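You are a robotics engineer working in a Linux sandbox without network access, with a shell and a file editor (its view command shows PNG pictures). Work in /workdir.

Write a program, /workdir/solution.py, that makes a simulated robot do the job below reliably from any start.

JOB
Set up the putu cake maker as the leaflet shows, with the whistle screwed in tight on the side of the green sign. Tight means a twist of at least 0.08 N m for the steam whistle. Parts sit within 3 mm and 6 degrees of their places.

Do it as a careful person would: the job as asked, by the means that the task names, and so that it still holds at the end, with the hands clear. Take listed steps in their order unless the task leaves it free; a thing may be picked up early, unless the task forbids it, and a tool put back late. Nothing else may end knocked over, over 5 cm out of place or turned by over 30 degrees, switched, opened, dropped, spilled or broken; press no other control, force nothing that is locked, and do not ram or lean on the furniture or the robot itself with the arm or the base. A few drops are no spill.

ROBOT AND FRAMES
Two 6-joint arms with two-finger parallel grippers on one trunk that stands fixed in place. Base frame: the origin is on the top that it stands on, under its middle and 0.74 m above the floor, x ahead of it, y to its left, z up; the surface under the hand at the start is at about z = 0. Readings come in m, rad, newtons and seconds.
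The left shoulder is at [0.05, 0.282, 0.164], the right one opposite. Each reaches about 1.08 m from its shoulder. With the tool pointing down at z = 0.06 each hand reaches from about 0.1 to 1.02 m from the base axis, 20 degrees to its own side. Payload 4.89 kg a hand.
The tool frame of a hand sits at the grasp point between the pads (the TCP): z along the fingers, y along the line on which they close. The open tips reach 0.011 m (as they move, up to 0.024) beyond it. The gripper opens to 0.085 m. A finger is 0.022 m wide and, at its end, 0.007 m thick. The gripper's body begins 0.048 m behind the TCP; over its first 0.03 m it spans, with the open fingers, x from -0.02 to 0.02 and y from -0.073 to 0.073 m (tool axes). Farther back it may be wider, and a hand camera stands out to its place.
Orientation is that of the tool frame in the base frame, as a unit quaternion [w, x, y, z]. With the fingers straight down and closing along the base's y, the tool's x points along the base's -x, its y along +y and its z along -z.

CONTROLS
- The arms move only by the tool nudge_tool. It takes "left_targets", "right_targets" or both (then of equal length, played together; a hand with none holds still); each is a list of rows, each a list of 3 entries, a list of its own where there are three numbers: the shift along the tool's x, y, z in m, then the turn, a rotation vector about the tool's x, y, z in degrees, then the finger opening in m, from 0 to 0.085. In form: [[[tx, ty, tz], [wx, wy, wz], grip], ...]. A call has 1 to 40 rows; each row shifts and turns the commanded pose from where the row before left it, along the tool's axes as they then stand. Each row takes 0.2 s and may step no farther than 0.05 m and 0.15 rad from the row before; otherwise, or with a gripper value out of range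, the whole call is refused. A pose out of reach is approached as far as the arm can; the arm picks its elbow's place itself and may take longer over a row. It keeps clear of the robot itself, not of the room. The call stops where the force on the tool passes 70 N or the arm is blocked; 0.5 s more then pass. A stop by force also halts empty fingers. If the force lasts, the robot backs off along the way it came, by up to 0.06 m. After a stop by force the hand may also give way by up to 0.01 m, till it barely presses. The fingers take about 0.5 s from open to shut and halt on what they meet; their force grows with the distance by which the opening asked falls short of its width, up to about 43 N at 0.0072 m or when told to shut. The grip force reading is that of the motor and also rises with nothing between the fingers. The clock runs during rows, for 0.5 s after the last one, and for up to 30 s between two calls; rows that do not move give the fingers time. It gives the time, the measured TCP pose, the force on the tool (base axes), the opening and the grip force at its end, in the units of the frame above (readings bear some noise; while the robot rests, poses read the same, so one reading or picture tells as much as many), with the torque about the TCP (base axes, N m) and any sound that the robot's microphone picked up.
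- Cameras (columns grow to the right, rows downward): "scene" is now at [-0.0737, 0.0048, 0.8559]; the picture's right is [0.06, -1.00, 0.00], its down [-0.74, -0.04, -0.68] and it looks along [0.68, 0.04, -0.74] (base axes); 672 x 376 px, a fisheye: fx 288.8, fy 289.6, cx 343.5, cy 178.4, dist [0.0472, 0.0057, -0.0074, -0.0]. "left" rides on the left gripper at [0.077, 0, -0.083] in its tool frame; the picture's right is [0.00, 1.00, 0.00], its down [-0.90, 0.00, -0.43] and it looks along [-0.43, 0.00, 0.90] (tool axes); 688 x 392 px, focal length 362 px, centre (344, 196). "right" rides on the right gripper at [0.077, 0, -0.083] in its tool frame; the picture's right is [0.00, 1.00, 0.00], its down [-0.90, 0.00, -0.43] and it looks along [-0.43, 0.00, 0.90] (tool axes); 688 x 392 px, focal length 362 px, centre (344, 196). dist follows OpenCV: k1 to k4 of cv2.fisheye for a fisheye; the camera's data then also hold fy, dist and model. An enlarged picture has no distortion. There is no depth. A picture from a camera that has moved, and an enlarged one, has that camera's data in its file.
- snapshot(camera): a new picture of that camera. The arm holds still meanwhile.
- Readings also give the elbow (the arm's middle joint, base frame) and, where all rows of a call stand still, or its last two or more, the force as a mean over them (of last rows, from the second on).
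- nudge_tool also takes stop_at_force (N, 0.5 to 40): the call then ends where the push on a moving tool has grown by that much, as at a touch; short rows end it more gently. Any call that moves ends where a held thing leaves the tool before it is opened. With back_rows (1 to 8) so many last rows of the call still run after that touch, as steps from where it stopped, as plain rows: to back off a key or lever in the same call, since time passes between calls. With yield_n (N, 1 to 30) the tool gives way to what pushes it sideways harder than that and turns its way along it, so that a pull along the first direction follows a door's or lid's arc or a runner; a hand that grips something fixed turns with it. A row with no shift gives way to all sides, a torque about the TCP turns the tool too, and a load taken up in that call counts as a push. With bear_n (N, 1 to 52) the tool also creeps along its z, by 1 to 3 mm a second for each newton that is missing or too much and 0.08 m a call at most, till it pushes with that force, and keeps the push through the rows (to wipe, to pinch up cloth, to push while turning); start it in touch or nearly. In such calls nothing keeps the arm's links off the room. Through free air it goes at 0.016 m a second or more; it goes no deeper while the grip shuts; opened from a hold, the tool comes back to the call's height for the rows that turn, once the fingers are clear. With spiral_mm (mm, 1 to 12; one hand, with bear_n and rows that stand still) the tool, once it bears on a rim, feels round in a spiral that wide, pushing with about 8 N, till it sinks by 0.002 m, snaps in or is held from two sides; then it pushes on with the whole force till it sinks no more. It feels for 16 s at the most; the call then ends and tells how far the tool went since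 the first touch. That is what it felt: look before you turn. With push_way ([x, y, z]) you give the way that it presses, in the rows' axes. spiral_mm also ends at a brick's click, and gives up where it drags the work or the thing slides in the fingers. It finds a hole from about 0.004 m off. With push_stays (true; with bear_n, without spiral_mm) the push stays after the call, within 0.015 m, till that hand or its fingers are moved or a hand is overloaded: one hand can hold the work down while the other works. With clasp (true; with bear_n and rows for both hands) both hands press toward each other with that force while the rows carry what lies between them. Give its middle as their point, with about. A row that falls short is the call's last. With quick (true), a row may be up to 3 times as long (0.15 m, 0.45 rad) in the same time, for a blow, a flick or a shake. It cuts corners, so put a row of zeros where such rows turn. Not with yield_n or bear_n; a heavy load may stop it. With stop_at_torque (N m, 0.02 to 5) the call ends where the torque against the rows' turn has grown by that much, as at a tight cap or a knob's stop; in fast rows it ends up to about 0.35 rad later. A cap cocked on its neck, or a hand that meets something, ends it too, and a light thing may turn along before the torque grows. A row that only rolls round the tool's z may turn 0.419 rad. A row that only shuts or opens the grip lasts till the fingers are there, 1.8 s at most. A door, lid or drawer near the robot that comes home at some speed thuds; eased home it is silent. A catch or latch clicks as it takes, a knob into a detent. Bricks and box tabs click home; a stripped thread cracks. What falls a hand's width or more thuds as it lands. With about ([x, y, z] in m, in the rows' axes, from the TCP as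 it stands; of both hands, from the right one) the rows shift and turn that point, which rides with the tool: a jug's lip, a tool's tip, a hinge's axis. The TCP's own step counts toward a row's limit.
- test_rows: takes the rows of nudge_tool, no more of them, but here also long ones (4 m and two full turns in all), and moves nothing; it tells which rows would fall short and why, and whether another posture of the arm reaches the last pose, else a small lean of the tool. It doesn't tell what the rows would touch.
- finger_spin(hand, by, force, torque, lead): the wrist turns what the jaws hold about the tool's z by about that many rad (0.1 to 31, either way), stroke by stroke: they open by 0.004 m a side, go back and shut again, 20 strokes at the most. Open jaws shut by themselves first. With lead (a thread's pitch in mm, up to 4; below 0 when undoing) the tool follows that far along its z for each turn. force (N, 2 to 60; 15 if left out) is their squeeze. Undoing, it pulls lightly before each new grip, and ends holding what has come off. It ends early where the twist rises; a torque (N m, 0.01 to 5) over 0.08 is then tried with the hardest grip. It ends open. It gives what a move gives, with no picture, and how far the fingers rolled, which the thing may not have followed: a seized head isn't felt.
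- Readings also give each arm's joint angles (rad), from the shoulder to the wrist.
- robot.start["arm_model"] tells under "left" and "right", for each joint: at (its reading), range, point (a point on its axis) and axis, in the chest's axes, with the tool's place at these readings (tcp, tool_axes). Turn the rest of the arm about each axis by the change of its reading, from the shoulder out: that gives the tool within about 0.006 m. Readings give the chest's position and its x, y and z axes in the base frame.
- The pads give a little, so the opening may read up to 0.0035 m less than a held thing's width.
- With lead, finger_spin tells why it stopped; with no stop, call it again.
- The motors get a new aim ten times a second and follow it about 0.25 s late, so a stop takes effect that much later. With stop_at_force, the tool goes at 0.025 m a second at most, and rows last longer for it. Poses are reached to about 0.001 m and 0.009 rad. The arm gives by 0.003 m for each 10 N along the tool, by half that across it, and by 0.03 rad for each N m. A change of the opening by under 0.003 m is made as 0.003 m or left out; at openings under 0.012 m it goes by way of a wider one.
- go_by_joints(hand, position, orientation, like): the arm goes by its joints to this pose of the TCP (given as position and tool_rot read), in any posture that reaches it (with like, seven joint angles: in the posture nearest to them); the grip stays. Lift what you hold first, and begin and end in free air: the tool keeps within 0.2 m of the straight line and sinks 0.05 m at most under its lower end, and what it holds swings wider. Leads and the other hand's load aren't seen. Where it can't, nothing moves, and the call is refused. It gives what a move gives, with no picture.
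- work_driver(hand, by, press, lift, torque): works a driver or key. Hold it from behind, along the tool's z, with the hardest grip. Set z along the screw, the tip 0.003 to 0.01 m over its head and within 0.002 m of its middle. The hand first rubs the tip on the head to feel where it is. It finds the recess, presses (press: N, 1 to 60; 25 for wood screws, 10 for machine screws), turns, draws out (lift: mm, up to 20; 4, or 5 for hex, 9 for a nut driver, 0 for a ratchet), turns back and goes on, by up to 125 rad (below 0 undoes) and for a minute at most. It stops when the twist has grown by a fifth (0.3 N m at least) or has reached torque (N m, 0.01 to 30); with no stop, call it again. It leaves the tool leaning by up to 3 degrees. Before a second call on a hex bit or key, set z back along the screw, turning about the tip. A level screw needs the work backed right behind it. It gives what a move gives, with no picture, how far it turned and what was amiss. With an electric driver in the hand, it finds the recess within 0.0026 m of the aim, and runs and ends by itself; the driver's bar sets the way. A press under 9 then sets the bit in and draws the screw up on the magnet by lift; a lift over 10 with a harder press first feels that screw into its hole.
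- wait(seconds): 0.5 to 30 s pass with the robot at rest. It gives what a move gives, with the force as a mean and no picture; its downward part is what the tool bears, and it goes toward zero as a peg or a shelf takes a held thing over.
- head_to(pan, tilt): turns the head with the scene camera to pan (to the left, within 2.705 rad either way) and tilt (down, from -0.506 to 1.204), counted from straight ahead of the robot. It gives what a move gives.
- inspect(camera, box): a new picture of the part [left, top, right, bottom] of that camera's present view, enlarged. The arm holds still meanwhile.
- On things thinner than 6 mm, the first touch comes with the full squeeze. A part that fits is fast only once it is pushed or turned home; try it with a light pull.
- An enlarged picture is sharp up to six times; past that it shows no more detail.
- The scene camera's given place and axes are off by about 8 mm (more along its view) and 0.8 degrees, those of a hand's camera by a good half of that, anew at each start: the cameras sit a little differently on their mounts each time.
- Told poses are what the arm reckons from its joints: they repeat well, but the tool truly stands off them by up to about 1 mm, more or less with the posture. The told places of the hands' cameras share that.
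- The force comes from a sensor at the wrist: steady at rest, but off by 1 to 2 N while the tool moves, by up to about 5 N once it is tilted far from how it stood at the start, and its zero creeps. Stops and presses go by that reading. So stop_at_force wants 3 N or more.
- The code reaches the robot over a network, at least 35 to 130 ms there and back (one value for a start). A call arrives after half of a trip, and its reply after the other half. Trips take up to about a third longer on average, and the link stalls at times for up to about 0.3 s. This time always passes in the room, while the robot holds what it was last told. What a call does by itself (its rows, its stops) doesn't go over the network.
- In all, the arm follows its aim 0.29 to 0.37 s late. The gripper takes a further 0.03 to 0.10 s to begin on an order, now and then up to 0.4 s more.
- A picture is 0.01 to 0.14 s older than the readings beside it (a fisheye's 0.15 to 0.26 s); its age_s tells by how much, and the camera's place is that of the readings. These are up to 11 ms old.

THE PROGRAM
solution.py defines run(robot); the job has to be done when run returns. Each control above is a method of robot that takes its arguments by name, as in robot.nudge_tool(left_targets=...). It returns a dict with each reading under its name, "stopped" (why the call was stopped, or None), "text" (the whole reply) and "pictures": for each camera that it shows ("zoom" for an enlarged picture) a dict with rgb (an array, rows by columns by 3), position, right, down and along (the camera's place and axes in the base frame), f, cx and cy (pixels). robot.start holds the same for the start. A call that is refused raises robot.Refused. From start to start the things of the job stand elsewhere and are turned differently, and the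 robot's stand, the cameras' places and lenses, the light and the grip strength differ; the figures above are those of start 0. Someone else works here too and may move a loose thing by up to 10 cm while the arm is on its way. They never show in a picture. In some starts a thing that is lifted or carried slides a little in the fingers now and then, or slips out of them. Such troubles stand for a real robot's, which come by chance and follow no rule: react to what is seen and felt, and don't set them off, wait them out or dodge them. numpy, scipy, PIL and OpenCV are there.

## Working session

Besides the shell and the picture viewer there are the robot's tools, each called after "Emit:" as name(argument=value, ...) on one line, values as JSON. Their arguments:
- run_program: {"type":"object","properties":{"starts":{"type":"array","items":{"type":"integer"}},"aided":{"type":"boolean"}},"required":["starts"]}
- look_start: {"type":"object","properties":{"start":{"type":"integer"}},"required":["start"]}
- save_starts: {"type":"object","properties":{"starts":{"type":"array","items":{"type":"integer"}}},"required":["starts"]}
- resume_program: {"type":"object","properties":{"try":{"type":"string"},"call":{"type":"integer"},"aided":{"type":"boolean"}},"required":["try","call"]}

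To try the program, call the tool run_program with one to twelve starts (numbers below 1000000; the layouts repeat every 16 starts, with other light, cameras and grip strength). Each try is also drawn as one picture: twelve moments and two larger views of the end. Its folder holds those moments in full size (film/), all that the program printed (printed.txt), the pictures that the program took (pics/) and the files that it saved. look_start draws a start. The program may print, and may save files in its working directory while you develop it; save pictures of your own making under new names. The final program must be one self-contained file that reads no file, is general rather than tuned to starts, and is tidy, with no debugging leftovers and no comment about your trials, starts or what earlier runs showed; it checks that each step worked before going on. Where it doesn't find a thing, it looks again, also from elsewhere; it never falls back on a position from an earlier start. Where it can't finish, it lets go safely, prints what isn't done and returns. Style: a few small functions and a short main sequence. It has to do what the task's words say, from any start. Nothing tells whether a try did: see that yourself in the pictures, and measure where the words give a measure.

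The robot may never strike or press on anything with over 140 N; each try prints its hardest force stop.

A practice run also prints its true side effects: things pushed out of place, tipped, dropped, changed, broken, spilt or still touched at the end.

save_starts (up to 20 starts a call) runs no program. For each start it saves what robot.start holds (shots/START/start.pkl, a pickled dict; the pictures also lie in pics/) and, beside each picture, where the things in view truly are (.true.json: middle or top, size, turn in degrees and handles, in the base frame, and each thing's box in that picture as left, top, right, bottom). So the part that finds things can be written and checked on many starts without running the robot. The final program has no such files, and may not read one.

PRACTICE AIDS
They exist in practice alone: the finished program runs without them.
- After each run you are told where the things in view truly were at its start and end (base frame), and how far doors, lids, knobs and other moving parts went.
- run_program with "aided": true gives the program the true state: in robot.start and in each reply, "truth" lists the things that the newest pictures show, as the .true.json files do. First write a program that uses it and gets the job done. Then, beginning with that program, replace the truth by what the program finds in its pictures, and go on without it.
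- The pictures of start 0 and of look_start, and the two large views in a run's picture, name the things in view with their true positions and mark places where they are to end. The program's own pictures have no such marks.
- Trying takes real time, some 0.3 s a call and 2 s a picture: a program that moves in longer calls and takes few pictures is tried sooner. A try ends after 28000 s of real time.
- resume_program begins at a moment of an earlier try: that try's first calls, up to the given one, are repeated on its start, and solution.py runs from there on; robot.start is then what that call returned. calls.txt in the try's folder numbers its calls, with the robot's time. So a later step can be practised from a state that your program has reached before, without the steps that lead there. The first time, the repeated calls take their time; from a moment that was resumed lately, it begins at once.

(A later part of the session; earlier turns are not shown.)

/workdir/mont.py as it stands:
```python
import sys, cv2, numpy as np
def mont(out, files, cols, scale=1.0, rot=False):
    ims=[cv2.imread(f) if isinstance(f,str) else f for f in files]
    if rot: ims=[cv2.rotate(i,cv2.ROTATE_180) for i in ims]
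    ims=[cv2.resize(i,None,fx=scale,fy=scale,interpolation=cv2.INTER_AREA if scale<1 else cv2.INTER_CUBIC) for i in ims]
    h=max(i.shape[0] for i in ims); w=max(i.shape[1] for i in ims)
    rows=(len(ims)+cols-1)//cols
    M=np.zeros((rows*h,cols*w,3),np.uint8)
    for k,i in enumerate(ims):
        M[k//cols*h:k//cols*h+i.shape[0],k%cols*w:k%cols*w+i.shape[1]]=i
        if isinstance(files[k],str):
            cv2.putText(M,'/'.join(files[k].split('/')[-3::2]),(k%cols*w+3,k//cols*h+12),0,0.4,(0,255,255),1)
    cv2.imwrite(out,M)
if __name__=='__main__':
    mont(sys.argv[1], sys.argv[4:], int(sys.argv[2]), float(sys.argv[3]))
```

Emit:
run_program(starts=[312,313,314,315,316,317,318,319,320,321,322,323])

```text
start 312: the program ran to its end; ended at 833 s after 429 calls; force stops 0; side effects: none; picture: runs/045_start312/film.png
truly, at the start (base frame, m): putu boiler middle [0.215, -0.054, 0.05], turned -120.0 degrees; boiler lid middle [0.437, -0.046, 0.03], turned -90.0 degrees; steam nozzle middle [0.19, 0.22, 0.032], turned -13.0 degrees; putu bamboo mould middle [0.227, -0.311, 0.042], turned -96.0 degrees; steam nozzle middle [0.406, 0.227, 0.032], turned -66.0 degrees; brass strainer middle [0.422, 0.337, 0.023], turned 5.0 degrees; putu bamboo mould middle [0.325, -0.444, 0.042], turned -31.0 degrees; steam nozzle middle [0.38, 0.16, 0.034], turned -90.0 degrees; brass strainer middle [0.334, 0.242, 0.023], turned 82.0 degrees; putu bamboo mould middle [0.505, -0.324, 0.042], turned 163.0 degrees; steam nozzle middle [0.456, 0.159, 0.034], turned -90.0 degrees; brass strainer middle [0.475, 0.248, 0.023], turned -178.0 degrees; putu bamboo mould middle [0.384, -0.221, 0.042], turned -127.0 degrees; steam whistle middle [0.3,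 -0.355, 0.049], turned -90.0 degrees; blue work board middle [0.342, -0.045, 0.014], turned -90.0 degrees; putu cake maker leaflet middle [0.63, 0.194, 0.133], turned -91.0 degrees
truly, at the end (base frame, m): putu boiler middle [0.215, -0.054, 0.05], turned -120.0 degrees; boiler lid middle [0.214, -0.054, 0.095], turned -120.0 degrees; steam nozzle middle [0.162, -0.146, 0.096], turned -50.0 degrees; brass strainer middle [0.236, -0.015, 0.115], turned 20.0 degrees; putu bamboo mould middle [0.236, -0.015, 0.136], turned -95.0 degrees; steam nozzle middle [0.192, -0.092, 0.096], turned -21.0 degrees; brass strainer middle [0.162, -0.145, 0.115], turned -83.0 degrees; putu bamboo mould middle [0.192, -0.092, 0.136], turned -30.0 degrees; steam nozzle middle [0.266, 0.038, 0.096], turned -106.0 degrees; brass strainer middle [0.265, 0.038, 0.115], turned 80.0 degrees; putu bamboo mould middle [0.162, -0.146, 0.136], turned 179.0 degrees; steam nozzle middle [0.236, -0.016, 0.096], turned -91.0 degrees; brass strainer middle [0.192, -0.092, 0.115], turned -176.0 degrees; putu bamboo mould middle [0.265, 0.038, 0.136], turned -127.0 degrees; steam whistle middle [0.18, -0.034, 0.111], turned -104.0 degrees
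Mishap: the fingers missed the nozzle.
Mishap: the right arm has no clear way.
Mishap: the mould doesn't go in.
The putu cake maker is set up.

start 313: the program ran to its end; ended at 696 s after 348 calls; force stops 0; side effects: none; picture: runs/045_start313/film.png
truly, at the start (base frame, m): putu boiler middle [0.198, -0.049, 0.05], turned -119.0 degrees; boiler lid middle [0.444, -0.029, 0.03], turned 79.0 degrees; brass strainer middle [0.173, 0.262, 0.023], turned -179.0 degrees; putu bamboo mould middle [0.167, -0.313, 0.042], turned -102.0 degrees; steam nozzle middle [0.319, 0.237, 0.032], turned 9.0 degrees; brass strainer middle [0.485, 0.178, 0.023], turned 85.0 degrees; steam nozzle middle [0.372, 0.175, 0.034], turned -90.0 degrees; brass strainer middle [0.357, 0.304, 0.023], turned -31.0 degrees; putu bamboo mould middle [0.305, -0.259, 0.042], turned 67.0 degrees; steam nozzle middle [0.468, 0.277, 0.032], turned -133.0 degrees; brass strainer middle [0.482, 0.35, 0.023], turned 82.0 degrees; putu bamboo mould middle [0.393, -0.259, 0.042], turned 127.0 degrees; steam whistle middle [0.295, -0.34, 0.049], turned -90.0 degrees; putu cake maker leaflet middle [0.635, 0.21, 0.133], turned -90.0 degrees; blue work board middle [0.335, -0.03, 0.014], turned -90.0 degrees
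truly, at the end (base frame, m): putu boiler middle [0.198, -0.049, 0.05], turned -119.0 degrees; boiler lid middle [0.197, -0.049, 0.095], turned -119.0 degrees; steam nozzle middle [0.176, -0.087, 0.096], turned 96.0 degrees; brass strainer middle [0.249, 0.044, 0.115], turned -134.0 degrees; putu bamboo mould middle [0.176, -0.087, 0.136], turned -132.0 degrees; steam nozzle middle [0.219, -0.011, 0.096], turned 41.0 degrees; brass strainer middle [0.219, -0.011, 0.115], turned 86.0 degrees; putu bamboo mould middle [0.146, -0.141, 0.136], turned 177.0 degrees; steam nozzle middle [0.249, 0.044, 0.096], turned -90.0 degrees; brass strainer middle [0.175, -0.087, 0.115], turned -32.0 degrees; putu bamboo mould middle [0.249, 0.044, 0.136], turned 68.0 degrees; steam nozzle middle [0.145, -0.141, 0.096], turned 137.0 degrees; brass strainer middle [0.146, -0.141, 0.115], turned -10.0 degrees; putu bamboo mould middle [0.219, -0.012, 0.136], turned 143.0 degrees; steam whistle middle [0.163, -0.029, 0.111], turned -105.0 degrees
The putu cake maker is set up.

start 314: the program ran to its end; ended at 730 s after 361 calls; force stops 0; side effects: none; picture: runs/045_start314/film.png
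truly, at the start (base frame, m): putu boiler middle [0.224, -0.198, 0.05], turned -84.0 degrees; boiler lid middle [0.419, -0.218, 0.03], turned 96.0 degrees; steam nozzle middle [0.233, 0.032, 0.032], turned 67.0 degrees; brass strainer middle [0.188, 0.141, 0.023], turned -139.0 degrees; steam nozzle middle [0.463, -0.035, 0.033], turned 143.0 degrees; brass strainer middle [0.321, 0.089, 0.023], turned -4.0 degrees; steam nozzle middle [0.386, 0.06, 0.032], turned -116.0 degrees; brass strainer middle [0.38, 0.129, 0.023], turned 63.0 degrees; putu bamboo mould middle [0.468, -0.529, 0.042], turned 1.0 degrees; steam nozzle middle [0.458, 0.155, 0.032], turned -173.0 degrees; brass strainer middle [0.301, 0.152, 0.023], turned -151.0 degrees; putu bamboo mould middle [0.456, -0.45, 0.042], turned 87.0 degrees; putu cake maker leaflet middle [0.635, 0.01, 0.133], turned -90.0 degrees; blue work board middle [0.343, -0.217, 0.014], turned -89.0 degrees
truly, at the end (base frame, m): putu boiler middle [0.275, -0.19, 0.05], turned -84.0 degrees; boiler lid middle [0.274, -0.19, 0.095], turned -84.0 degrees; steam nozzle middle [0.263, -0.085, 0.096], turned 72.0 degrees; brass strainer middle [0.263, -0.085, 0.115], turned -133.0 degrees; putu bamboo mould middle [0.271, -0.147, 0.136], turned -157.0 degrees; steam nozzle middle [0.27, -0.146, 0.096], turned -151.0 degrees; brass strainer middle [0.286, -0.294, 0.115], turned 0.0 degrees; putu bamboo mould middle [0.286, -0.294, 0.136], turned -176.0 degrees; steam nozzle middle [0.279, -0.233, 0.096], turned -155.0 degrees; brass strainer middle [0.27, -0.147, 0.115], turned 67.0 degrees; putu bamboo mould middle [0.279, -0.233, 0.136], turned -9.0 degrees; steam nozzle middle [0.285, -0.295, 0.096], turned 151.0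 degrees; brass strainer middle [0.279, -0.233, 0.115], turned -157.0 degrees; putu bamboo mould middle [0.262, -0.085, 0.136], turned 93.0 degrees; steam whistle middle [0.235, -0.194, 0.111], turned -50.0 degrees
The putu cake maker is set up.

start 315: the program ran to its end; ended at 739 s after 382 calls; force stops 0; side effects: none; picture: runs/045_start315/film.png
truly, at the start (base frame, m): putu boiler middle [0.275, -0.13, 0.05], turned -90.0 degrees; boiler lid middle [0.43, -0.13, 0.03], turned -90.0 degrees; steam nozzle middle [0.254, 0.227, 0.032], turned -99.0 degrees; brass strainer middle [0.178, 0.09, 0.023], turned 173.0 degrees; putu bamboo mould middle [0.227, -0.384, 0.042], turned -116.0 degrees; steam nozzle middle [0.296, 0.075, 0.034], turned -90.0 degrees; brass strainer middle [0.357, 0.14, 0.023], turned -76.0 degrees; putu bamboo mould middle [0.502, -0.406, 0.042], turned -96.0 degrees; steam nozzle middle [0.358, 0.217, 0.032], turned 96.0 degrees; brass strainer middle [0.469, 0.236, 0.023], turned 174.0 degrees; putu bamboo mould middle [0.395, -0.46, 0.042], turned -78.0 degrees; steam nozzle middle [0.448, 0.075, 0.034], turned -90.0 degrees; brass strainer middle [0.486, 0.164, 0.023], turned 108.0 degrees; putu bamboo mould middle [0.426, -0.382, 0.042], turned -173.0 degrees; steam whistle middle [0.295, -0.44, 0.049], turned -90.0 degrees; putu cake maker leaflet middle [0.627, 0.107, 0.133], turned -90.0 degrees
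truly, at the end (base frame, m): putu boiler middle [0.275, -0.13, 0.05], turned -90.0 degrees; boiler lid middle [0.274, -0.129, 0.095], turned -90.0 degrees; steam nozzle middle [0.274, -0.236, 0.096], turned -85.0 degrees; brass strainer middle [0.274, -0.023, 0.115], turned 171.0 degrees; putu bamboo mould middle [0.275, -0.023, 0.136], turned -147.0 degrees; steam nozzle middle [0.274, -0.024, 0.096], turned -149.0 degrees; brass strainer middle [0.274, -0.085, 0.115], turned -78.0 degrees; putu bamboo mould middle [0.274, -0.235, 0.136], turned -141.0 degrees; steam nozzle middle [0.274, -0.174, 0.096], turned 51.0 degrees; brass strainer middle [0.273, -0.236, 0.115], turned 171.0 degrees; putu bamboo mould middle [0.274, -0.174, 0.136], turned -77.0 degrees; steam nozzle middle [0.275, -0.086, 0.096], turned -30.0 degrees; brass strainer middle [0.274, -0.173, 0.115], turned 99.0 degrees; putu bamboo mould middle [0.275, -0.085, 0.136], turned -122.0 degrees; steam whistle middle [0.234, -0.129, 0.111], turned -86.0 degrees
The putu cake maker is set up.

start 316: the program ran to its end; ended at 746 s after 379 calls; force stops 0; side effects: none; picture: runs/045_start316/film.png
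truly, at the start (base frame, m): putu boiler middle [0.167, -0.044, 0.05], turned 82.0 degrees; boiler lid middle [0.43, -0.03, 0.03], turned -90.0 degrees; brass strainer middle [0.212, 0.222, 0.023], turned 135.0 degrees; putu bamboo mould middle [0.273, -0.254, 0.042], turned 9.0 degrees; steam nozzle middle [0.296, 0.175, 0.034], turned -90.0 degrees; brass strainer middle [0.402, 0.284, 0.023], turned -37.0 degrees; putu bamboo mould middle [0.372, -0.408, 0.042], turned 177.0 degrees; steam nozzle middle [0.488, 0.242, 0.032], turned 164.0 degrees; brass strainer middle [0.391, 0.211, 0.023], turned 108.0 degrees; putu bamboo mould middle [0.391, -0.271, 0.042], turned -81.0 degrees; steam nozzle middle [0.498, 0.335, 0.032], turned 14.0 degrees; brass strainer middle [0.339, 0.344, 0.023], turned -72.0 degrees; putu bamboo mould middle [0.477, -0.305, 0.042], turned -170.0 degrees; steam whistle middle [0.295, -0.34, 0.049], turned -90.0 degrees; putu cake maker leaflet middle [0.635, 0.21, 0.133], turned -90.0 degrees; blue work board middle [0.335, -0.03, 0.014], turned -90.0 degrees
truly, at the end (base frame, m): putu boiler middle [0.202, -0.046, 0.05], turned 81.0 degrees; boiler lid middle [0.202, -0.046, 0.095], turned 82.0 degrees; steam nozzle middle [0.196, -0.089, 0.096], turned 144.0 degrees; brass strainer middle [0.217, 0.059, 0.115], turned 20.0 degrees; putu bamboo mould middle [0.186, -0.151, 0.136], turned 1.0 degrees; steam nozzle middle [0.187, -0.151, 0.096], turned -98.0 degrees; brass strainer middle [0.195, -0.09, 0.115], turned -28.0 degrees; putu bamboo mould middle [0.217, 0.059, 0.136], turned -147.0 degrees; steam nozzle middle [0.208, -0.002, 0.096], turned 111.0 degrees; brass strainer middle [0.187, -0.151, 0.115], turned 9.0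 degrees; putu bamboo mould middle [0.196, -0.09, 0.136], turned -43.0 degrees; steam nozzle middle [0.218, 0.059, 0.096], turned 65.0 degrees; brass strainer middle [0.208, -0.002, 0.115], turned -81.0 degrees; putu bamboo mould middle [0.208, -0.001, 0.136], turned -161.0 degrees; steam whistle middle [0.242, -0.051, 0.111], turned -97.0 degrees
The putu cake maker is set up.

start 317: the program ran to its end; ended at 774 s after 382 calls; force stops 0; side effects: none; picture: runs/045_start317/film.png
truly, at the start (base frame, m): putu boiler middle [0.226, -0.059, 0.05], turned -121.0 degrees; boiler lid middle [0.43, -0.03, 0.03], turned -90.0 degrees; steam nozzle middle [0.22, 0.175, 0.034], turned -90.0 degrees; putu bamboo mould middle [0.216, -0.303, 0.042], turned -128.0 degrees; steam nozzle middle [0.297, 0.356, 0.032], turned -91.0 degrees; brass strainer middle [0.49, 0.267, 0.023], turned -15.0 degrees; putu bamboo mould middle [0.298, -0.424, 0.042], turned 147.0 degrees; steam nozzle middle [0.487, 0.334, 0.032], turned -75.0 degrees; brass strainer middle [0.375, 0.231, 0.023], turned -176.0 degrees; putu bamboo mould middle [0.393, -0.347, 0.042], turned 132.0 degrees; steam nozzle middle [0.324, 0.132, 0.027], turned -120.0 degrees; brass strainer middle [0.493, 0.185, 0.023], turned 7.0 degrees; putu bamboo mould middle [0.546, -0.404, 0.019], turned -97.0 degrees; steam whistle middle [0.295, -0.34, 0.049], turned -90.0 degrees; putu cake maker leaflet middle [0.629, 0.178, 0.133], turned -89.0 degrees; blue work board middle [0.335, -0.03, 0.014], turned -90.0 degrees
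truly, at the end (base frame, m): putu boiler middle [0.226, -0.059, 0.05], turned -121.0 degrees; boiler lid middle [0.226, -0.059, 0.095], turned -121.0 degrees; steam nozzle middle [0.28, 0.032, 0.096], turned -91.0 degrees; brass strainer middle [0.171, -0.15, 0.115], turned 16.0 degrees; putu bamboo mould middle [0.28, 0.032, 0.136], turned 22.0 degrees; steam nozzle middle [0.248, -0.021, 0.096], turned -61.0 degrees; brass strainer middle [0.202, -0.096, 0.115], turned -13.0 degrees; putu bamboo mould middle [0.202, -0.096, 0.136], turned 146.0 degrees; steam nozzle middle [0.203, -0.097, 0.096], turned -31.0 degrees; putu bamboo mould middle [0.248, -0.021, 0.136], turned 148.0 degrees; steam nozzle middle [0.172, -0.15, 0.096], turned -76.0 degrees; brass strainer middle [0.248, -0.022, 0.115], turned 8.0 degrees; putu bamboo mould middle [0.172, -0.15, 0.136], turned 88.0 degrees; steam whistle middle [0.192, -0.038, 0.111], turned -105.0 degrees
The putu cake maker is set up.

start 318: the program ran to its end; ended at 1031 s after 512 calls; force stops 0; side effects: none; picture: runs/045_start318/film.png
truly, at the start (base frame, m): putu boiler middle [0.129, -0.192, 0.047], turned -5.0 degrees; boiler lid middle [0.428, -0.037, 0.03], turned -91.0 degrees; putu bamboo mould middle [0.205, -0.308, 0.042], turned -136.0 degrees; steam nozzle middle [0.296, 0.169, 0.034], turned -91.0 degrees; brass strainer middle [0.377, 0.31, 0.023], turned -31.0 degrees; putu bamboo mould middle [0.305, -0.444, 0.042], turned -138.0 degrees; steam nozzle middle [0.385, 0.129, 0.029], turned -167.0 degrees; brass strainer middle [0.303, 0.242, 0.023], turned -23.0 degrees; putu bamboo mould middle [0.341, -0.321, 0.042], turned -127.0 degrees; steam nozzle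 middle [0.492, 0.179, 0.027], turned 50.0 degrees; brass strainer middle [0.482, 0.256, 0.023], turned 97.0 degrees; putu bamboo mould middle [0.428, -0.29, 0.042], turned -163.0 degrees; steam whistle middle [0.29, -0.346, 0.049], turned -91.0 degrees; blue work board middle [0.333, -0.036, 0.014], turned -91.0 degrees; putu cake maker leaflet middle [0.625, 0.215, 0.133], turned -90.0 degrees
truly, at the end (base frame, m): putu boiler middle [0.198, -0.175, 0.05], turned -1.0 degrees; boiler lid middle [0.198, -0.174, 0.095], turned -1.0 degrees; steam nozzle middle [0.155, -0.173, 0.096], turned -35.0 degrees; brass strainer middle [0.304, -0.177, 0.115], turned -125.0 degrees; putu bamboo mould middle [0.094, -0.171, 0.136], turned -107.0 degrees; steam nozzle middle [0.093, -0.172, 0.096], turned -77.0 degrees; brass strainer middle [0.155, -0.174, 0.115], turned -35.0 degrees; putu bamboo mould middle [0.305, -0.176, 0.136], turned -138.0 degrees; steam nozzle middle [0.242, -0.175, 0.096], turned 8.0 degrees; putu bamboo mould middle [0.155, -0.173, 0.136], turned -129.0 degrees; steam nozzle middle [0.304, -0.177, 0.096], turned -95.0 degrees; brass strainer middle [0.242, -0.175, 0.115], turned 97.0 degrees; putu bamboo mould middle [0.242, -0.175, 0.136], turned -164.0 degrees; steam whistle middle [0.198, -0.214, 0.111], turned -58.0 degrees
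Mishap: the strainer doesn't sit.
Mishap: the maker is no longer where it was.
The putu cake maker is set up.

start 319: the program ran to its end; ended at 761 s after 379 calls; force stops 0; side effects: none; picture: runs/045_start319/film.png
truly, at the start (base frame, m): putu boiler middle [0.198, -0.19, 0.05], turned 140.0 degrees; boiler lid middle [0.532, -0.191, 0.028], turned -171.0 degrees; steam nozzle middle [0.23, 0.274, 0.032], turned -144.0 degrees; brass strainer middle [0.155, 0.239, 0.019], turned 64.0 degrees; putu bamboo mould middle [0.191, -0.39, 0.042], turned 118.0 degrees; steam nozzle middle [0.341, 0.277, 0.032], turned -163.0 degrees; brass strainer middle [0.494, 0.01, 0.023], turned -148.0 degrees; putu bamboo mould middle [0.411, -0.33, 0.042], turned 156.0 degrees; steam nozzle middle [0.385, 0.172, 0.027], turned 180.0 degrees; brass strainer middle [0.47, 0.163, 0.023], turned -49.0 degrees; putu bamboo mould middle [0.351, -0.448, 0.042], turned -21.0 degrees; steam nozzle middle [0.488, 0.288, 0.032], turned 32.0 degrees; brass strainer middle [0.485, 0.093, 0.023], turned 173.0 degrees; putu bamboo mould middle [0.492, -0.374, 0.042], turned -51.0 degrees; steam whistle middle [0.295, -0.39, 0.049], turned -90.0 degrees; putu cake maker leaflet middle [0.635, 0.16, 0.133], turned -90.0 degrees
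truly, at the end (base frame, m): putu boiler middle [0.198, -0.19, 0.05], turned 140.0 degrees; boiler lid middle [0.198, -0.19, 0.095], turned 140.0 degrees; steam nozzle middle [0.279, -0.258, 0.096], turned 85.0 degrees; brass strainer middle [0.115, -0.122, 0.115], turned -165.0 degrees; putu bamboo mould middle [0.231, -0.218, 0.136], turned 93.0 degrees; steam nozzle middle [0.232, -0.218, 0.096], turned 156.0 degrees; brass strainer middle [0.279, -0.258, 0.115], turned -141.0 degrees; putu bamboo mould middle [0.279, -0.258, 0.136], turned 161.0 degrees; steam nozzle middle [0.116, -0.122, 0.096], turned -77.0 degrees; brass strainer middle [0.163, -0.162, 0.115], turned 138.0 degrees; putu bamboo mould middle [0.163, -0.162, 0.136], turned -16.0 degrees; steam nozzle middle [0.164, -0.162, 0.096], turned -127.0 degrees; brass strainer middle [0.231, -0.218, 0.115], turned 163.0 degrees; putu bamboo mould middle [0.116, -0.122, 0.136], turned -46.0 degrees; steam whistle middle [0.224, -0.159, 0.111], turned -84.0 degrees
The putu cake maker is set up.

start 320: the program ran to its end; ended at 809 s after 432 calls; force stops 0; side effects: none; picture: runs/045_start320/film.png
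truly, at the start (base frame, m): putu boiler middle [0.212, -0.15, 0.05], turned -81.0 degrees; boiler lid middle [0.533, -0.195, 0.028], turned 169.0 degrees; steam nozzle middle [0.225, 0.22, 0.032], turned 123.0 degrees; brass strainer middle [0.171, 0.08, 0.02], turned 179.0 degrees; putu bamboo mould middle [0.217, -0.458, 0.042], turned 60.0 degrees; steam nozzle middle [0.31, 0.075, 0.034], turned -90.0 degrees; brass strainer middle [0.441, 0.01, 0.023], turned 136.0 degrees; putu bamboo mould middle [0.338, -0.379, 0.042], turned 151.0 degrees; steam nozzle middle [0.381, 0.116, 0.032], turned -113.0 degrees; brass strainer middle [0.448, 0.142, 0.023], turned -84.0 degrees; putu bamboo mould middle [0.327, -0.495, 0.042], turned 39.0 degrees; steam nozzle middle [0.359, 0.232, 0.032], turned -22.0 degrees; brass strainer middle [0.457, 0.247, 0.023], turned -89.0 degrees; putu bamboo mould middle [0.498, -0.402, 0.042], turned -146.0 degrees; steam whistle middle [0.31, -0.44, 0.049], turned -90.0 degrees; putu cake maker leaflet middle [0.635, 0.11, 0.133], turned -90.0 degrees
truly, at the end (base frame, m): putu boiler middle [0.231, -0.145, 0.05], turned -81.0 degrees; boiler lid middle [0.231, -0.145, 0.095], turned -81.0 degrees; steam nozzle middle [0.238, -0.189, 0.096], turned 163.0 degrees; brass strainer middle [0.246, -0.25, 0.115], turned 129.0 degrees; putu bamboo mould middle [0.224, -0.102, 0.136], turned 24.0 degrees; steam nozzle middle [0.215, -0.04, 0.096], turned -97.0 degrees; brass strainer middle [0.214, -0.041, 0.115], turned 127.0 degrees; putu bamboo mould middle [0.214, -0.04, 0.136], turned 144.0 degrees; steam nozzle middle [0.224, -0.102, 0.096], turned -179.0 degrees; brass strainer middle [0.224, -0.102, 0.115], turned -86.0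 degrees; putu bamboo mould middle [0.237, -0.188, 0.136], turned 63.0 degrees; steam nozzle middle [0.247, -0.25, 0.096], turned -74.0 degrees; brass strainer middle [0.237, -0.188, 0.115], turned -173.0 degrees; putu bamboo mould middle [0.246, -0.249, 0.136], turned -178.0 degrees; steam whistle middle [0.192, -0.151, 0.111], turned -48.0 degrees
Mishap: the fingers missed the strainer.
Mishap: the left arm was stopped: stopped in row 4 (left hand): the held thing left the tool; the commanded pose is now the measured one.
The putu cake maker is set up.

start 321: the program ran to its end; ended at 810 s after 408 calls; force stops 0; side effects: none; picture: runs/045_start321/film.png
truly, at the start (base frame, m): putu boiler middle [0.275, -0.23, 0.05], turned -90.0 degrees; boiler lid middle [0.43, -0.23, 0.03], turned -90.0 degrees; steam nozzle middle [0.249, 0.126, 0.032], turned 145.0 degrees; brass strainer middle [0.173, -0.016, 0.023], turned -180.0 degrees; putu bamboo mould middle [0.26, -0.463, 0.042], turned -132.0 degrees; steam nozzle middle [0.296, 0.011, 0.032], turned -142.0 degrees; brass strainer middle [0.348, 0.151, 0.023], turned -174.0 degrees; putu bamboo mould middle [0.363, -0.529, 0.042], turned -19.0 degrees; steam nozzle middle [0.372, -0.025, 0.034], turned -90.0 degrees; brass strainer middle [0.319, 0.089, 0.023], turned -47.0 degrees; putu bamboo mould middle [0.375, -0.416, 0.042], turned -117.0 degrees; steam nozzle middle [0.442, 0.02, 0.027], turned -65.0 degrees; brass strainer middle [0.427, 0.146, 0.023], turned 121.0 degrees; putu bamboo mould middle [0.472, -0.519, 0.042], turned -167.0 degrees; putu cake maker leaflet middle [0.627, -0.018, 0.133], turned -89.0 degrees; blue work board middle [0.335, -0.23, 0.014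], turned -90.0 degrees
truly, at the end (base frame, m): putu boiler middle [0.294, -0.209, 0.05], turned -89.0 degrees; boiler lid middle [0.294, -0.209, 0.095], turned -89.0 degrees; steam nozzle middle [0.295, -0.253, 0.096], turned 100.0 degrees; brass strainer middle [0.292, -0.104, 0.115], turned -155.0 degrees; putu bamboo mould middle [0.293, -0.166, 0.136], turned -88.0 degrees; steam nozzle middle [0.293, -0.165, 0.096], turned -81.0 degrees; brass strainer middle [0.294, -0.253, 0.115], turned -169.0 degrees; putu bamboo mould middle [0.294, -0.253, 0.136], turned -17.0 degrees; steam nozzle middle [0.292, -0.103, 0.096], turned -103.0 degrees; brass strainer middle [0.293, -0.165, 0.115], turned -55.0 degrees; putu bamboo mould middle [0.292, -0.103, 0.136], turned -116.0 degrees; steam nozzle middle [0.295, -0.315, 0.096], turned 132.0 degrees; brass strainer middle [0.295, -0.315, 0.115], turned 124.0 degrees; putu bamboo mould middle [0.295, -0.315, 0.136], turned 149.0 degrees; steam whistle middle [0.254, -0.21, 0.111], turned -80.0 degrees
Mishap: the right arm was stopped: stopped in row 5 (right hand): the held thing left the tool; the commanded pose is now the measured one.
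Mishap: the right arm was stopped: stopped in row 5 (right hand): the held thing left the tool; the commanded pose is now the measured one.
The putu cake maker is set up.

start 322: the program ran to its end; ended at 736 s after 366 calls; force stops 0; side effects: none; picture: runs/045_start322/film.png
truly, at the start (base frame, m): putu boiler middle [0.249, -0.168, 0.05], turned 108.0 degrees; boiler lid middle [0.43, -0.105, 0.03], turned -91.0 degrees; steam nozzle middle [0.175, 0.117, 0.032], turned -117.0 degrees; brass strainer middle [0.232, 0.268, 0.023], turned 9.0 degrees; putu bamboo mould middle [0.204, -0.388, 0.042], turned 12.0 degrees; steam nozzle middle [0.299, 0.102, 0.034], turned -91.0 degrees; brass strainer middle [0.301, 0.187, 0.023], turned -91.0 degrees; putu bamboo mould middle [0.428, -0.412, 0.042], turned -84.0 degrees; steam nozzle middle [0.463, 0.232, 0.032], turned 71.0 degrees; brass strainer middle [0.366, 0.138, 0.023], turned -124.0 degrees; putu bamboo mould middle [0.548, -0.348, 0.018], turned 91.0 degrees; steam nozzle middle [0.336, 0.255, 0.032], turned -167.0 degrees; brass strainer middle [0.495, 0.087, 0.023], turned 142.0 degrees; putu bamboo mould middle [0.348, -0.442, 0.042], turned 32.0 degrees; steam whistle middle [0.29, -0.412, 0.049], turned -91.0 degrees; putu cake maker leaflet middle [0.635, 0.16, 0.133], turned -90.0 degrees
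truly, at the end (base frame, m): putu boiler middle [0.249, -0.168, 0.05], turned 108.0 degrees; boiler lid middle [0.249, -0.168, 0.095], turned 108.0 degrees; steam nozzle middle [0.262, -0.209, 0.096], turned -175.0 degrees; brass strainer middle [0.217, -0.067, 0.115], turned -123.0 degrees; putu bamboo mould middle [0.282, -0.268, 0.136], turned -1.0 degrees; steam nozzle middle [0.282, -0.269, 0.096], turned -88.0 degrees; brass strainer middle [0.236, -0.126, 0.115], turned -88.0 degrees; putu bamboo mould middle [0.237, -0.126, 0.136], turned -81.0 degrees; steam nozzle middle [0.217, -0.067, 0.096], turned 30.0 degrees; brass strainer middle [0.282, -0.268, 0.115], turned -31.0 degrees; putu bamboo mould middle [0.217, -0.068, 0.136], turned -57.0 degrees; steam nozzle middle [0.236, -0.126, 0.096], turned 150.0 degrees; brass strainer middle [0.262, -0.209, 0.115], turned 134.0 degrees; putu bamboo mould middle [0.262, -0.209, 0.136], turned 9.0 degrees; steam whistle middle [0.287, -0.156, 0.111], turned -88.0 degrees
The putu cake maker is set up.

start 323: the program ran to its end; ended at 727 s after 353 calls; force stops 0; side effects: none; picture: runs/045_start323/film.png
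truly, at the start (base frame, m): putu boiler middle [0.274, -0.146, 0.05], turned -92.0 degrees; boiler lid middle [0.435, -0.195, 0.03], turned -100.0 degrees; steam nozzle middle [0.177, 0.12, 0.032], turned 82.0 degrees; brass strainer middle [0.193, 0.225, 0.023], turned 148.0 degrees; steam nozzle middle [0.456, 0.013, 0.032], turned -72.0 degrees; brass strainer middle [0.303, 0.144, 0.023], turned -92.0 degrees; steam nozzle middle [0.38, 0.102, 0.027], turned 110.0 degrees; brass strainer middle [0.438, 0.227, 0.023], turned -10.0 degrees; putu bamboo mould middle [0.342, -0.406, 0.042], turned 102.0 degrees; steam nozzle middle [0.365, 0.168, 0.032], turned -173.0 degrees; brass strainer middle [0.353, 0.234, 0.023], turned 121.0 degrees; putu bamboo mould middle [0.457, -0.423, 0.042], turned 28.0 degrees; putu cake maker leaflet middle [0.635, 0.11, 0.133], turned -90.0 degrees
truly, at the end (base frame, m): putu boiler middle [0.274, -0.146, 0.05], turned -92.0 degrees; boiler lid middle [0.274, -0.146, 0.095], turned -91.0 degrees; steam nozzle middle [0.275, -0.103, 0.096], turned 141.0 degrees; brass strainer middle [0.275, -0.103, 0.115], turned -103.0 degrees; putu bamboo mould middle [0.274, -0.19, 0.136], turned -105.0 degrees; steam nozzle middle [0.277, -0.04, 0.096], turned -73.0 degrees; brass strainer middle [0.277, -0.04, 0.115], turned -94.0 degrees; putu bamboo mould middle [0.271, -0.252, 0.136], turned -97.0 degrees; steam nozzle middle [0.271, -0.252, 0.096], turned -50.0 degrees; brass strainer middle [0.271, -0.252, 0.115], turned -12.0 degrees; putu bamboo mould middle [0.277, -0.039, 0.136], turned 101.0 degrees; steam nozzle middle [0.273, -0.19, 0.096], turned 110.0 degrees; brass strainer middle [0.273, -0.19, 0.115], turned 121.0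 degrees; putu bamboo mould middle [0.275, -0.102, 0.136], turned 72.0 degrees; steam whistle middle [0.234, -0.145, 0.111], turned -59.0 degrees
The putu cake maker is set up.
```

```bash
cd /workdir; ls runs/045_start318 runs/045_start318/film; ls runs/045_start318/pics | grep png | tr '\n' ' '; echo; ls runs/045_start317/pics | grep png | tail -8 | tr '\n' ' '; echo; grep -nE "stop" runs/045_start318/calls.txt | cut -c1-160 | tail -22
```

```text
runs/045_start318:
calls.txt
film
film.png
pics
printed.txt
solution.py

runs/045_start318/film:
00_0s.png
01_37s.png
02_66s.png
03_103s.png
04_149s.png
05_191s.png
06_331s.png
07_418s.png
08_592s.png
09_815s.png
10_905s.png
11_1031s.png
000_left.png 000_right.png 000_scene.png 008_zoom.png 015_zoom.png 017_left.png 018_right.png 022_right.png 026_right.png 033_left.png 040_right.png 041_zoom.png 042_zoom.png 043_zoom.png 044_zoom.png 046_zoom.png 050_right.png 051_zoom.png 052_zoom.png 053_zoom.png 055_zoom.png 056_zoom.png 058_zoom.png 065_left.png 066_zoom.png 067_zoom.png 068_zoom.png 069_zoom.png 071_zoom.png 072_zoom.png 074_zoom.png 081_zoom.png 092_zoom.png 094_zoom.png 100_left.png 106_right.png 109_zoom.png 110_zoom.png 114_zoom.png 123_zoom.png 131_zoom.png 134_zoom.png 138_zoom.png 147_zoom.png 154_zoom.png 158_zoom.png 169_zoom.png 172_zoom.png 181_zoom.png 190_zoom.png 193_zoom.png 202_zoom.png 209_zoom.png 213_zoom.png 216_zoom.png 225_zoom.png 233_zoom.png 238_zoom.png 247_zoom.png 255_zoom.png 261_zoom.png 269_zoom.png 277_zoom.png 281_zoom.png 289_zoom.png 298_zoom.png 303_zoom.png 311_zoom.png 320_zoom.png 323_zoom.png 332_zoom.png 340_zoom.png 347_right.png 350_right.png 351_zoom.png 352_zoom.png 354_zoom.png 355_zoom.png 358_zoom.png 361_zoom.png 364_zoom.png 373_zoom.png 384_zoom.png 390_zoom.png 398_zoom.png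 405_zoom.png 409_zoom.png 417_zoom.png 426_zoom.png 435_zoom.png 444_zoom.png 447_zoom.png 455_zoom.png 464_zoom.png 467_zoom.png 475_zoom.png 482_zoom.png 488_right.png 491_right.png 494_zoom.png 497_zoom.png 505_zoom.png 512_zoom.png 515_zoom.png 524_zoom.png 531_zoom.png 534_zoom.png 542_zoom.png 550_zoom.png 553_zoom.png 556_zoom.png 559_zoom.png 562_zoom.png 
393_zoom.png 397_zoom.png 405_zoom.png 412_zoom.png 416_zoom.png 419_zoom.png 422_zoom.png 425_zoom.png 
```

```bash
cd /workdir && P=runs/045_start318/pics; Q=runs/045_start317/pics; python mont.py v/a.png 4 0.5 $P/323_zoom.png $P/332_zoom.png $P/340_zoom.png $P/347_right.png $P/350_right.png $P/358_zoom.png $P/361_zoom.png $P/373_zoom.png $P/475_zoom.png $P/482_zoom.png $P/488_right.png $P/494_zoom.png $P/553_zoom.png $P/556_zoom.png $Q/416_zoom.png $Q/419_zoom.png; sed -n '325,345p' runs/045_start318/calls.txt | cut -c1-170
```

```text
325 694.8 s nudge_tool
326 695.3 s test_rows
327 701.3 s nudge_tool
328 701.4 s inspect
329 701.8 s test_rows
330 703.1 s nudge_tool
331 704.3 s nudge_tool
332 706.6 s nudge_tool
333 708.0 s nudge_tool
334 709.9 s nudge_tool
335 712.4 s test_rows
336 716.8 s nudge_tool
337 717.0 s test_rows
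338 721.5 s nudge_tool
339 721.6 s inspect
340 731.9 s test_rows
341 736.3 s nudge_tool
342 736.5 s test_rows
343 741.0 s nudge_tool
344 741.1 s inspect
345 741.5 s test_rows
```

View /workdir/v/a.png

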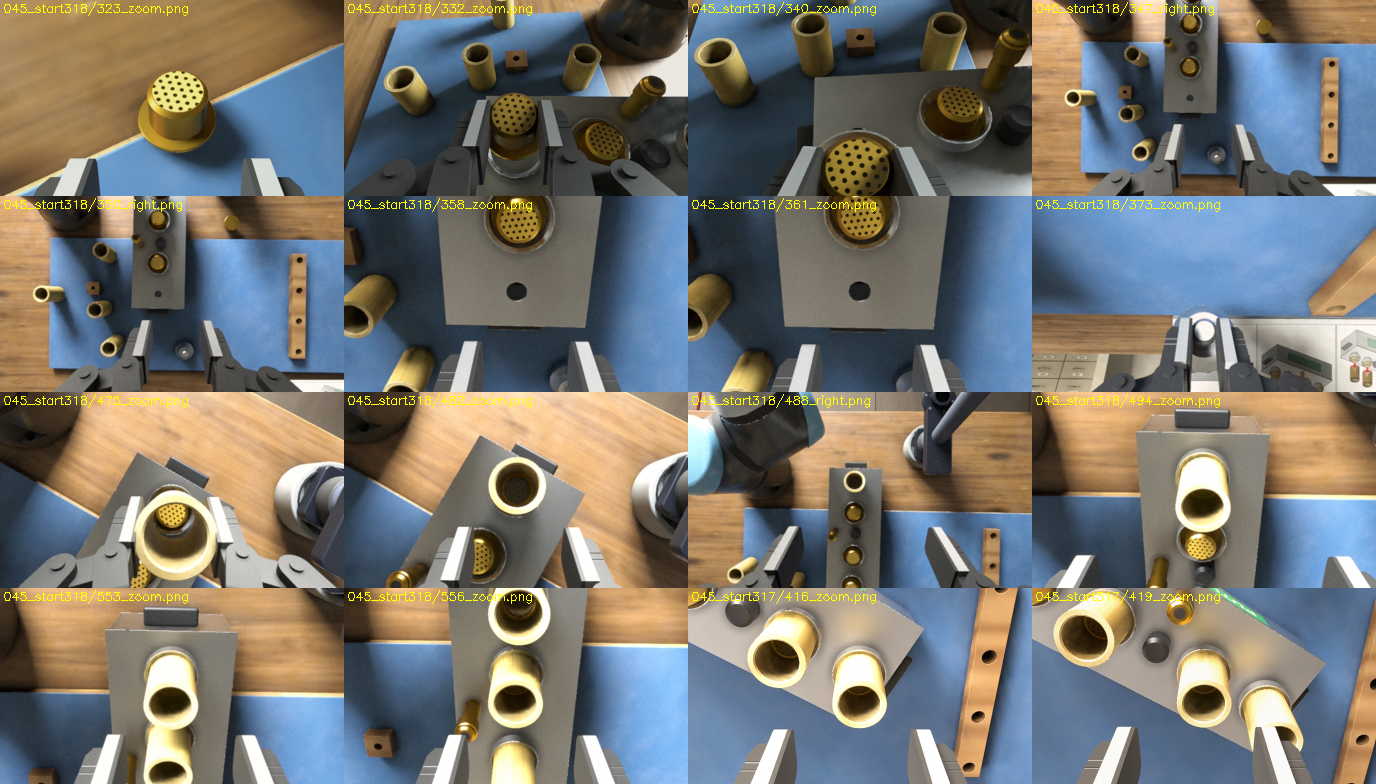

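```bash
cd /workdir && export OMP_NUM_THREADS=1 && for r in runs/04[134]_* runs/03[05]_*; do awk -v r=$r '/reached/{g=$0} /feel went/{f=f" | "$0} /wiggle/{f=f" WIGGLE"} /load strainer/{l=$0; f=""} /put strainer  /{ if (g !~ /slant 0 /) {n=split(g,a," "); sub(/.*reached/,"",g); gsub(/c[0-9]+ t[0-9]+ p[0-9]+ +feel went/,"",f); sub(/.*err/,"",l); x=$0; sub(/.*\] \[/,"[",x); print substr(r,6), g, "err" l, f, "->", x}}' $r/log.txt; done | cut -c1-250 | head -40
```

```text
041_start1011  left lean 14 grasp [ 4.7 -2.7 31.2] slant 15 w 0.027 err [-0.   0.6 -0.9] (true tilt 2)  |  [  0.5   1.  -10.3] short of goal [0.1 0.4 9.8] [0.8, 0.3, 1.9] -> [0.1 0.4 4.8]
041_start1020  left lean 15 grasp [ 5.2  1.4 31.2] slant 15 w 0.027 err [ 0.4 -0.1 -1.2] (true tilt 1)  |  [ 0.8  0.3 -9.7] short of goal [0.8 0.  9.6] [-0.2, 0.9, 1.9] -> [ 0.7 -0.   4.6]
041_start1024  left lean 7 grasp [-10.5   0.   29.1] slant 30 w 0.027 err [ 0.   0.6 -0.1] (true tilt 1)  |  [  0.   -0.1 -10.1] short of goal [ 0.  -0.1 10.1] [-1.7, -1.5, 0.9] -> [ 0.  -0.1  5.1]
041_start1039  left lean 28 grasp [-5.2  9.1 29.1] slant 30 w 0.027 err [-1.1 -1.1 -1.2] (true tilt 0)  |  [  0.2  -0.2 -10.6] short of goal [-0.2 -0.2  9.6] [-0.1, -0.8, 1.1] -> c245 t520 p53 put strainer  [106.   0.  14.] None
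041_start1052  left lean 15 grasp [ 5.2  1.4 31.2] slant 15 w 0.027 err [ 0.8  0.4 -1.3] (true tilt 1)  |  [ -0.8   0.3 -11.4] short of goal [-0.7 -0.3  8.7] [-2.2, 0.2, 1.4] -> [-0.8 -0.3  3.7]
041_start1054  left lean 30 grasp [-15.    8.6  27. ] slant 60 w 0.027 err [0.1 0.2 0.3] (true tilt 0)  |  [ -0.5   0.1 -11.3] short of goal [-0.2 -0.2  8.8] [-0.8, 0.9, 1.9] -> [-0.2 -0.2  3.8]
041_start1059  left lean 15 grasp [ 4.7 -2.7 31.2] slant 15 w 0.027 err [-0.6 -0.4 -1.5] (true tilt 1)  |  [ 0.2  1.5 -9.6] short of goal [ 0.   1.  10.6] [-0.5, 0.5, 0.8] -> [0.1 1.  5.6]
043_start301  left lean 30 grasp [10.1 -2.7 29.1] slant 30 w 0.027 err [ 1.7  0.3 -1.9] (true tilt 0)  |  [ 0.   0.2 -8.7] short of goal [ 0.6  0.2 11.1] [-0.9, 0.0, 1.2] -> c219 t439 p53 put strainer  [44.  0. 14.] None
043_start307  left lean 15 grasp [ 4.7 -2.7 31.2] slant 15 w 0.027 err [ 0.5  0.9 -0.4] (true tilt 1)  |  [-0.3 -1.2 -7.9] short of goal [-0.1 -0.4 11.5] [1.1, -0.5, 1.0] -> [-0.2 -0.1  9.2]
044_start301  left lean 30 grasp [10.1 -2.7 29.1] slant 30 w 0.027 err [ 1.4  0.1 -1.5] (true tilt 0)  |  [-0.3  0.  -9.5] short of goal [ 0.2  0.3 10.2] [-0.2, -0.1, 1.2] -> c250 t480 p62 put strainer  [44.  0. 14.] None
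044_start307  left lean 15 grasp [ 4.7 -2.7 31.2] slant 15 w 0.027 err [ 0.4  1.  -0.7] (true tilt 1)  |  [ 0.3  1.  -8.6] short of goal [ 0.1  0.6 11.2] [0.9, -0.8, 1.4] -> [-0.4  0.8  8.2]
030_start35  left lean 15 grasp [ 4.1 -2.4 28.8] slant 15 w 0.027 err [ 0.3  0.8 -0.6] (true tilt 1)  -> c241 t466 p58 put strainer  [-44.   0.  14.] None
030_start40  right lean 16 grasp [ 4.1 -2.4 28.8] slant 15 w 0.027 err [ 2.5 -0.  -0.6] (true tilt 1)  -> c310 t576 p86 put strainer  [-44.   0.  14.] None
030_start41  left lean 30 grasp [ 7.4 -7.4 29.1] slant 30 w 0.027 err [ 0.4 -0.3 -0.2] (true tilt 2)  -> c248 t490 p62 put strainer  [-106.    0.   14.] None
030_start45  left lean 30 grasp [ 9.1 -5.2 29.1] slant 30 w 0.027 err [ 0.6 -0.2 -1. ] (true tilt 0)  |  [ 0.2  0.1 -7.2] short of goal [ 0.2  0.1 12.5] [-2.4  1.8  1.4] -> [-0.   0.2  7.5]
030_start47  left lean 28 grasp [-5.   8.6 34.3] slant 30 w 0.027 err [ 0.9  0.3 -0.5] (true tilt 1)  |  [  0.4  -0.2 -13.2] short of goal [ 0.8 -0.9  6.6] [1.1 0.3 0.9] -> [ 0.9 -0.8  1.6]
030_start48  left lean 22 grasp [-4.6 -1.2 28.8] slant 15 w 0.027 err [ 3.2 -3.1 -4.5] (true tilt 9)  |  [  0.5  -0.6 -10.8] short of goal [ 0.2 -0.3  8.9] [-0.2 -0.9  0.6] -> [ 0.2 -0.5  4. ]
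035_start112  right lean 10 grasp [-10.1   2.7  29.1] slant 30 w 0.027 err [ 0.9 -0.2 -1.7] (true tilt 1)  |  [ 0.3  0.1 -9.9] short of goal [ 0.7 -0.5  9.8] [-0.6, -0.6, 0.5] -> c394 t767 p94 put strainer  [106.   0.  14.] None
035_start124  left lean 15 grasp [ 5.2  1.4 31.2] slant 15 w 0.027 err [ 0.  -0.4 -0.5] (true tilt 1)  |  [ -0.3  -0.8 -10.3] short of goal [ 0.1 -0.4  9.9] [-0.9, 0.2, 0.7] -> [ 0.2 -0.6  4.8]
035_start126  left lean 30 grasp [-15.    8.6  27. ] slant 60 w 0.027 err [-1.3 -0.1 -2. ] (true tilt 1)  |  [ -0.1  -0.2 -13.6] short of goal [ 0.1 -0.7  6.4] [-2.9, -3.0, 2.8] -> [ 0.  -0.7  1.4]
```

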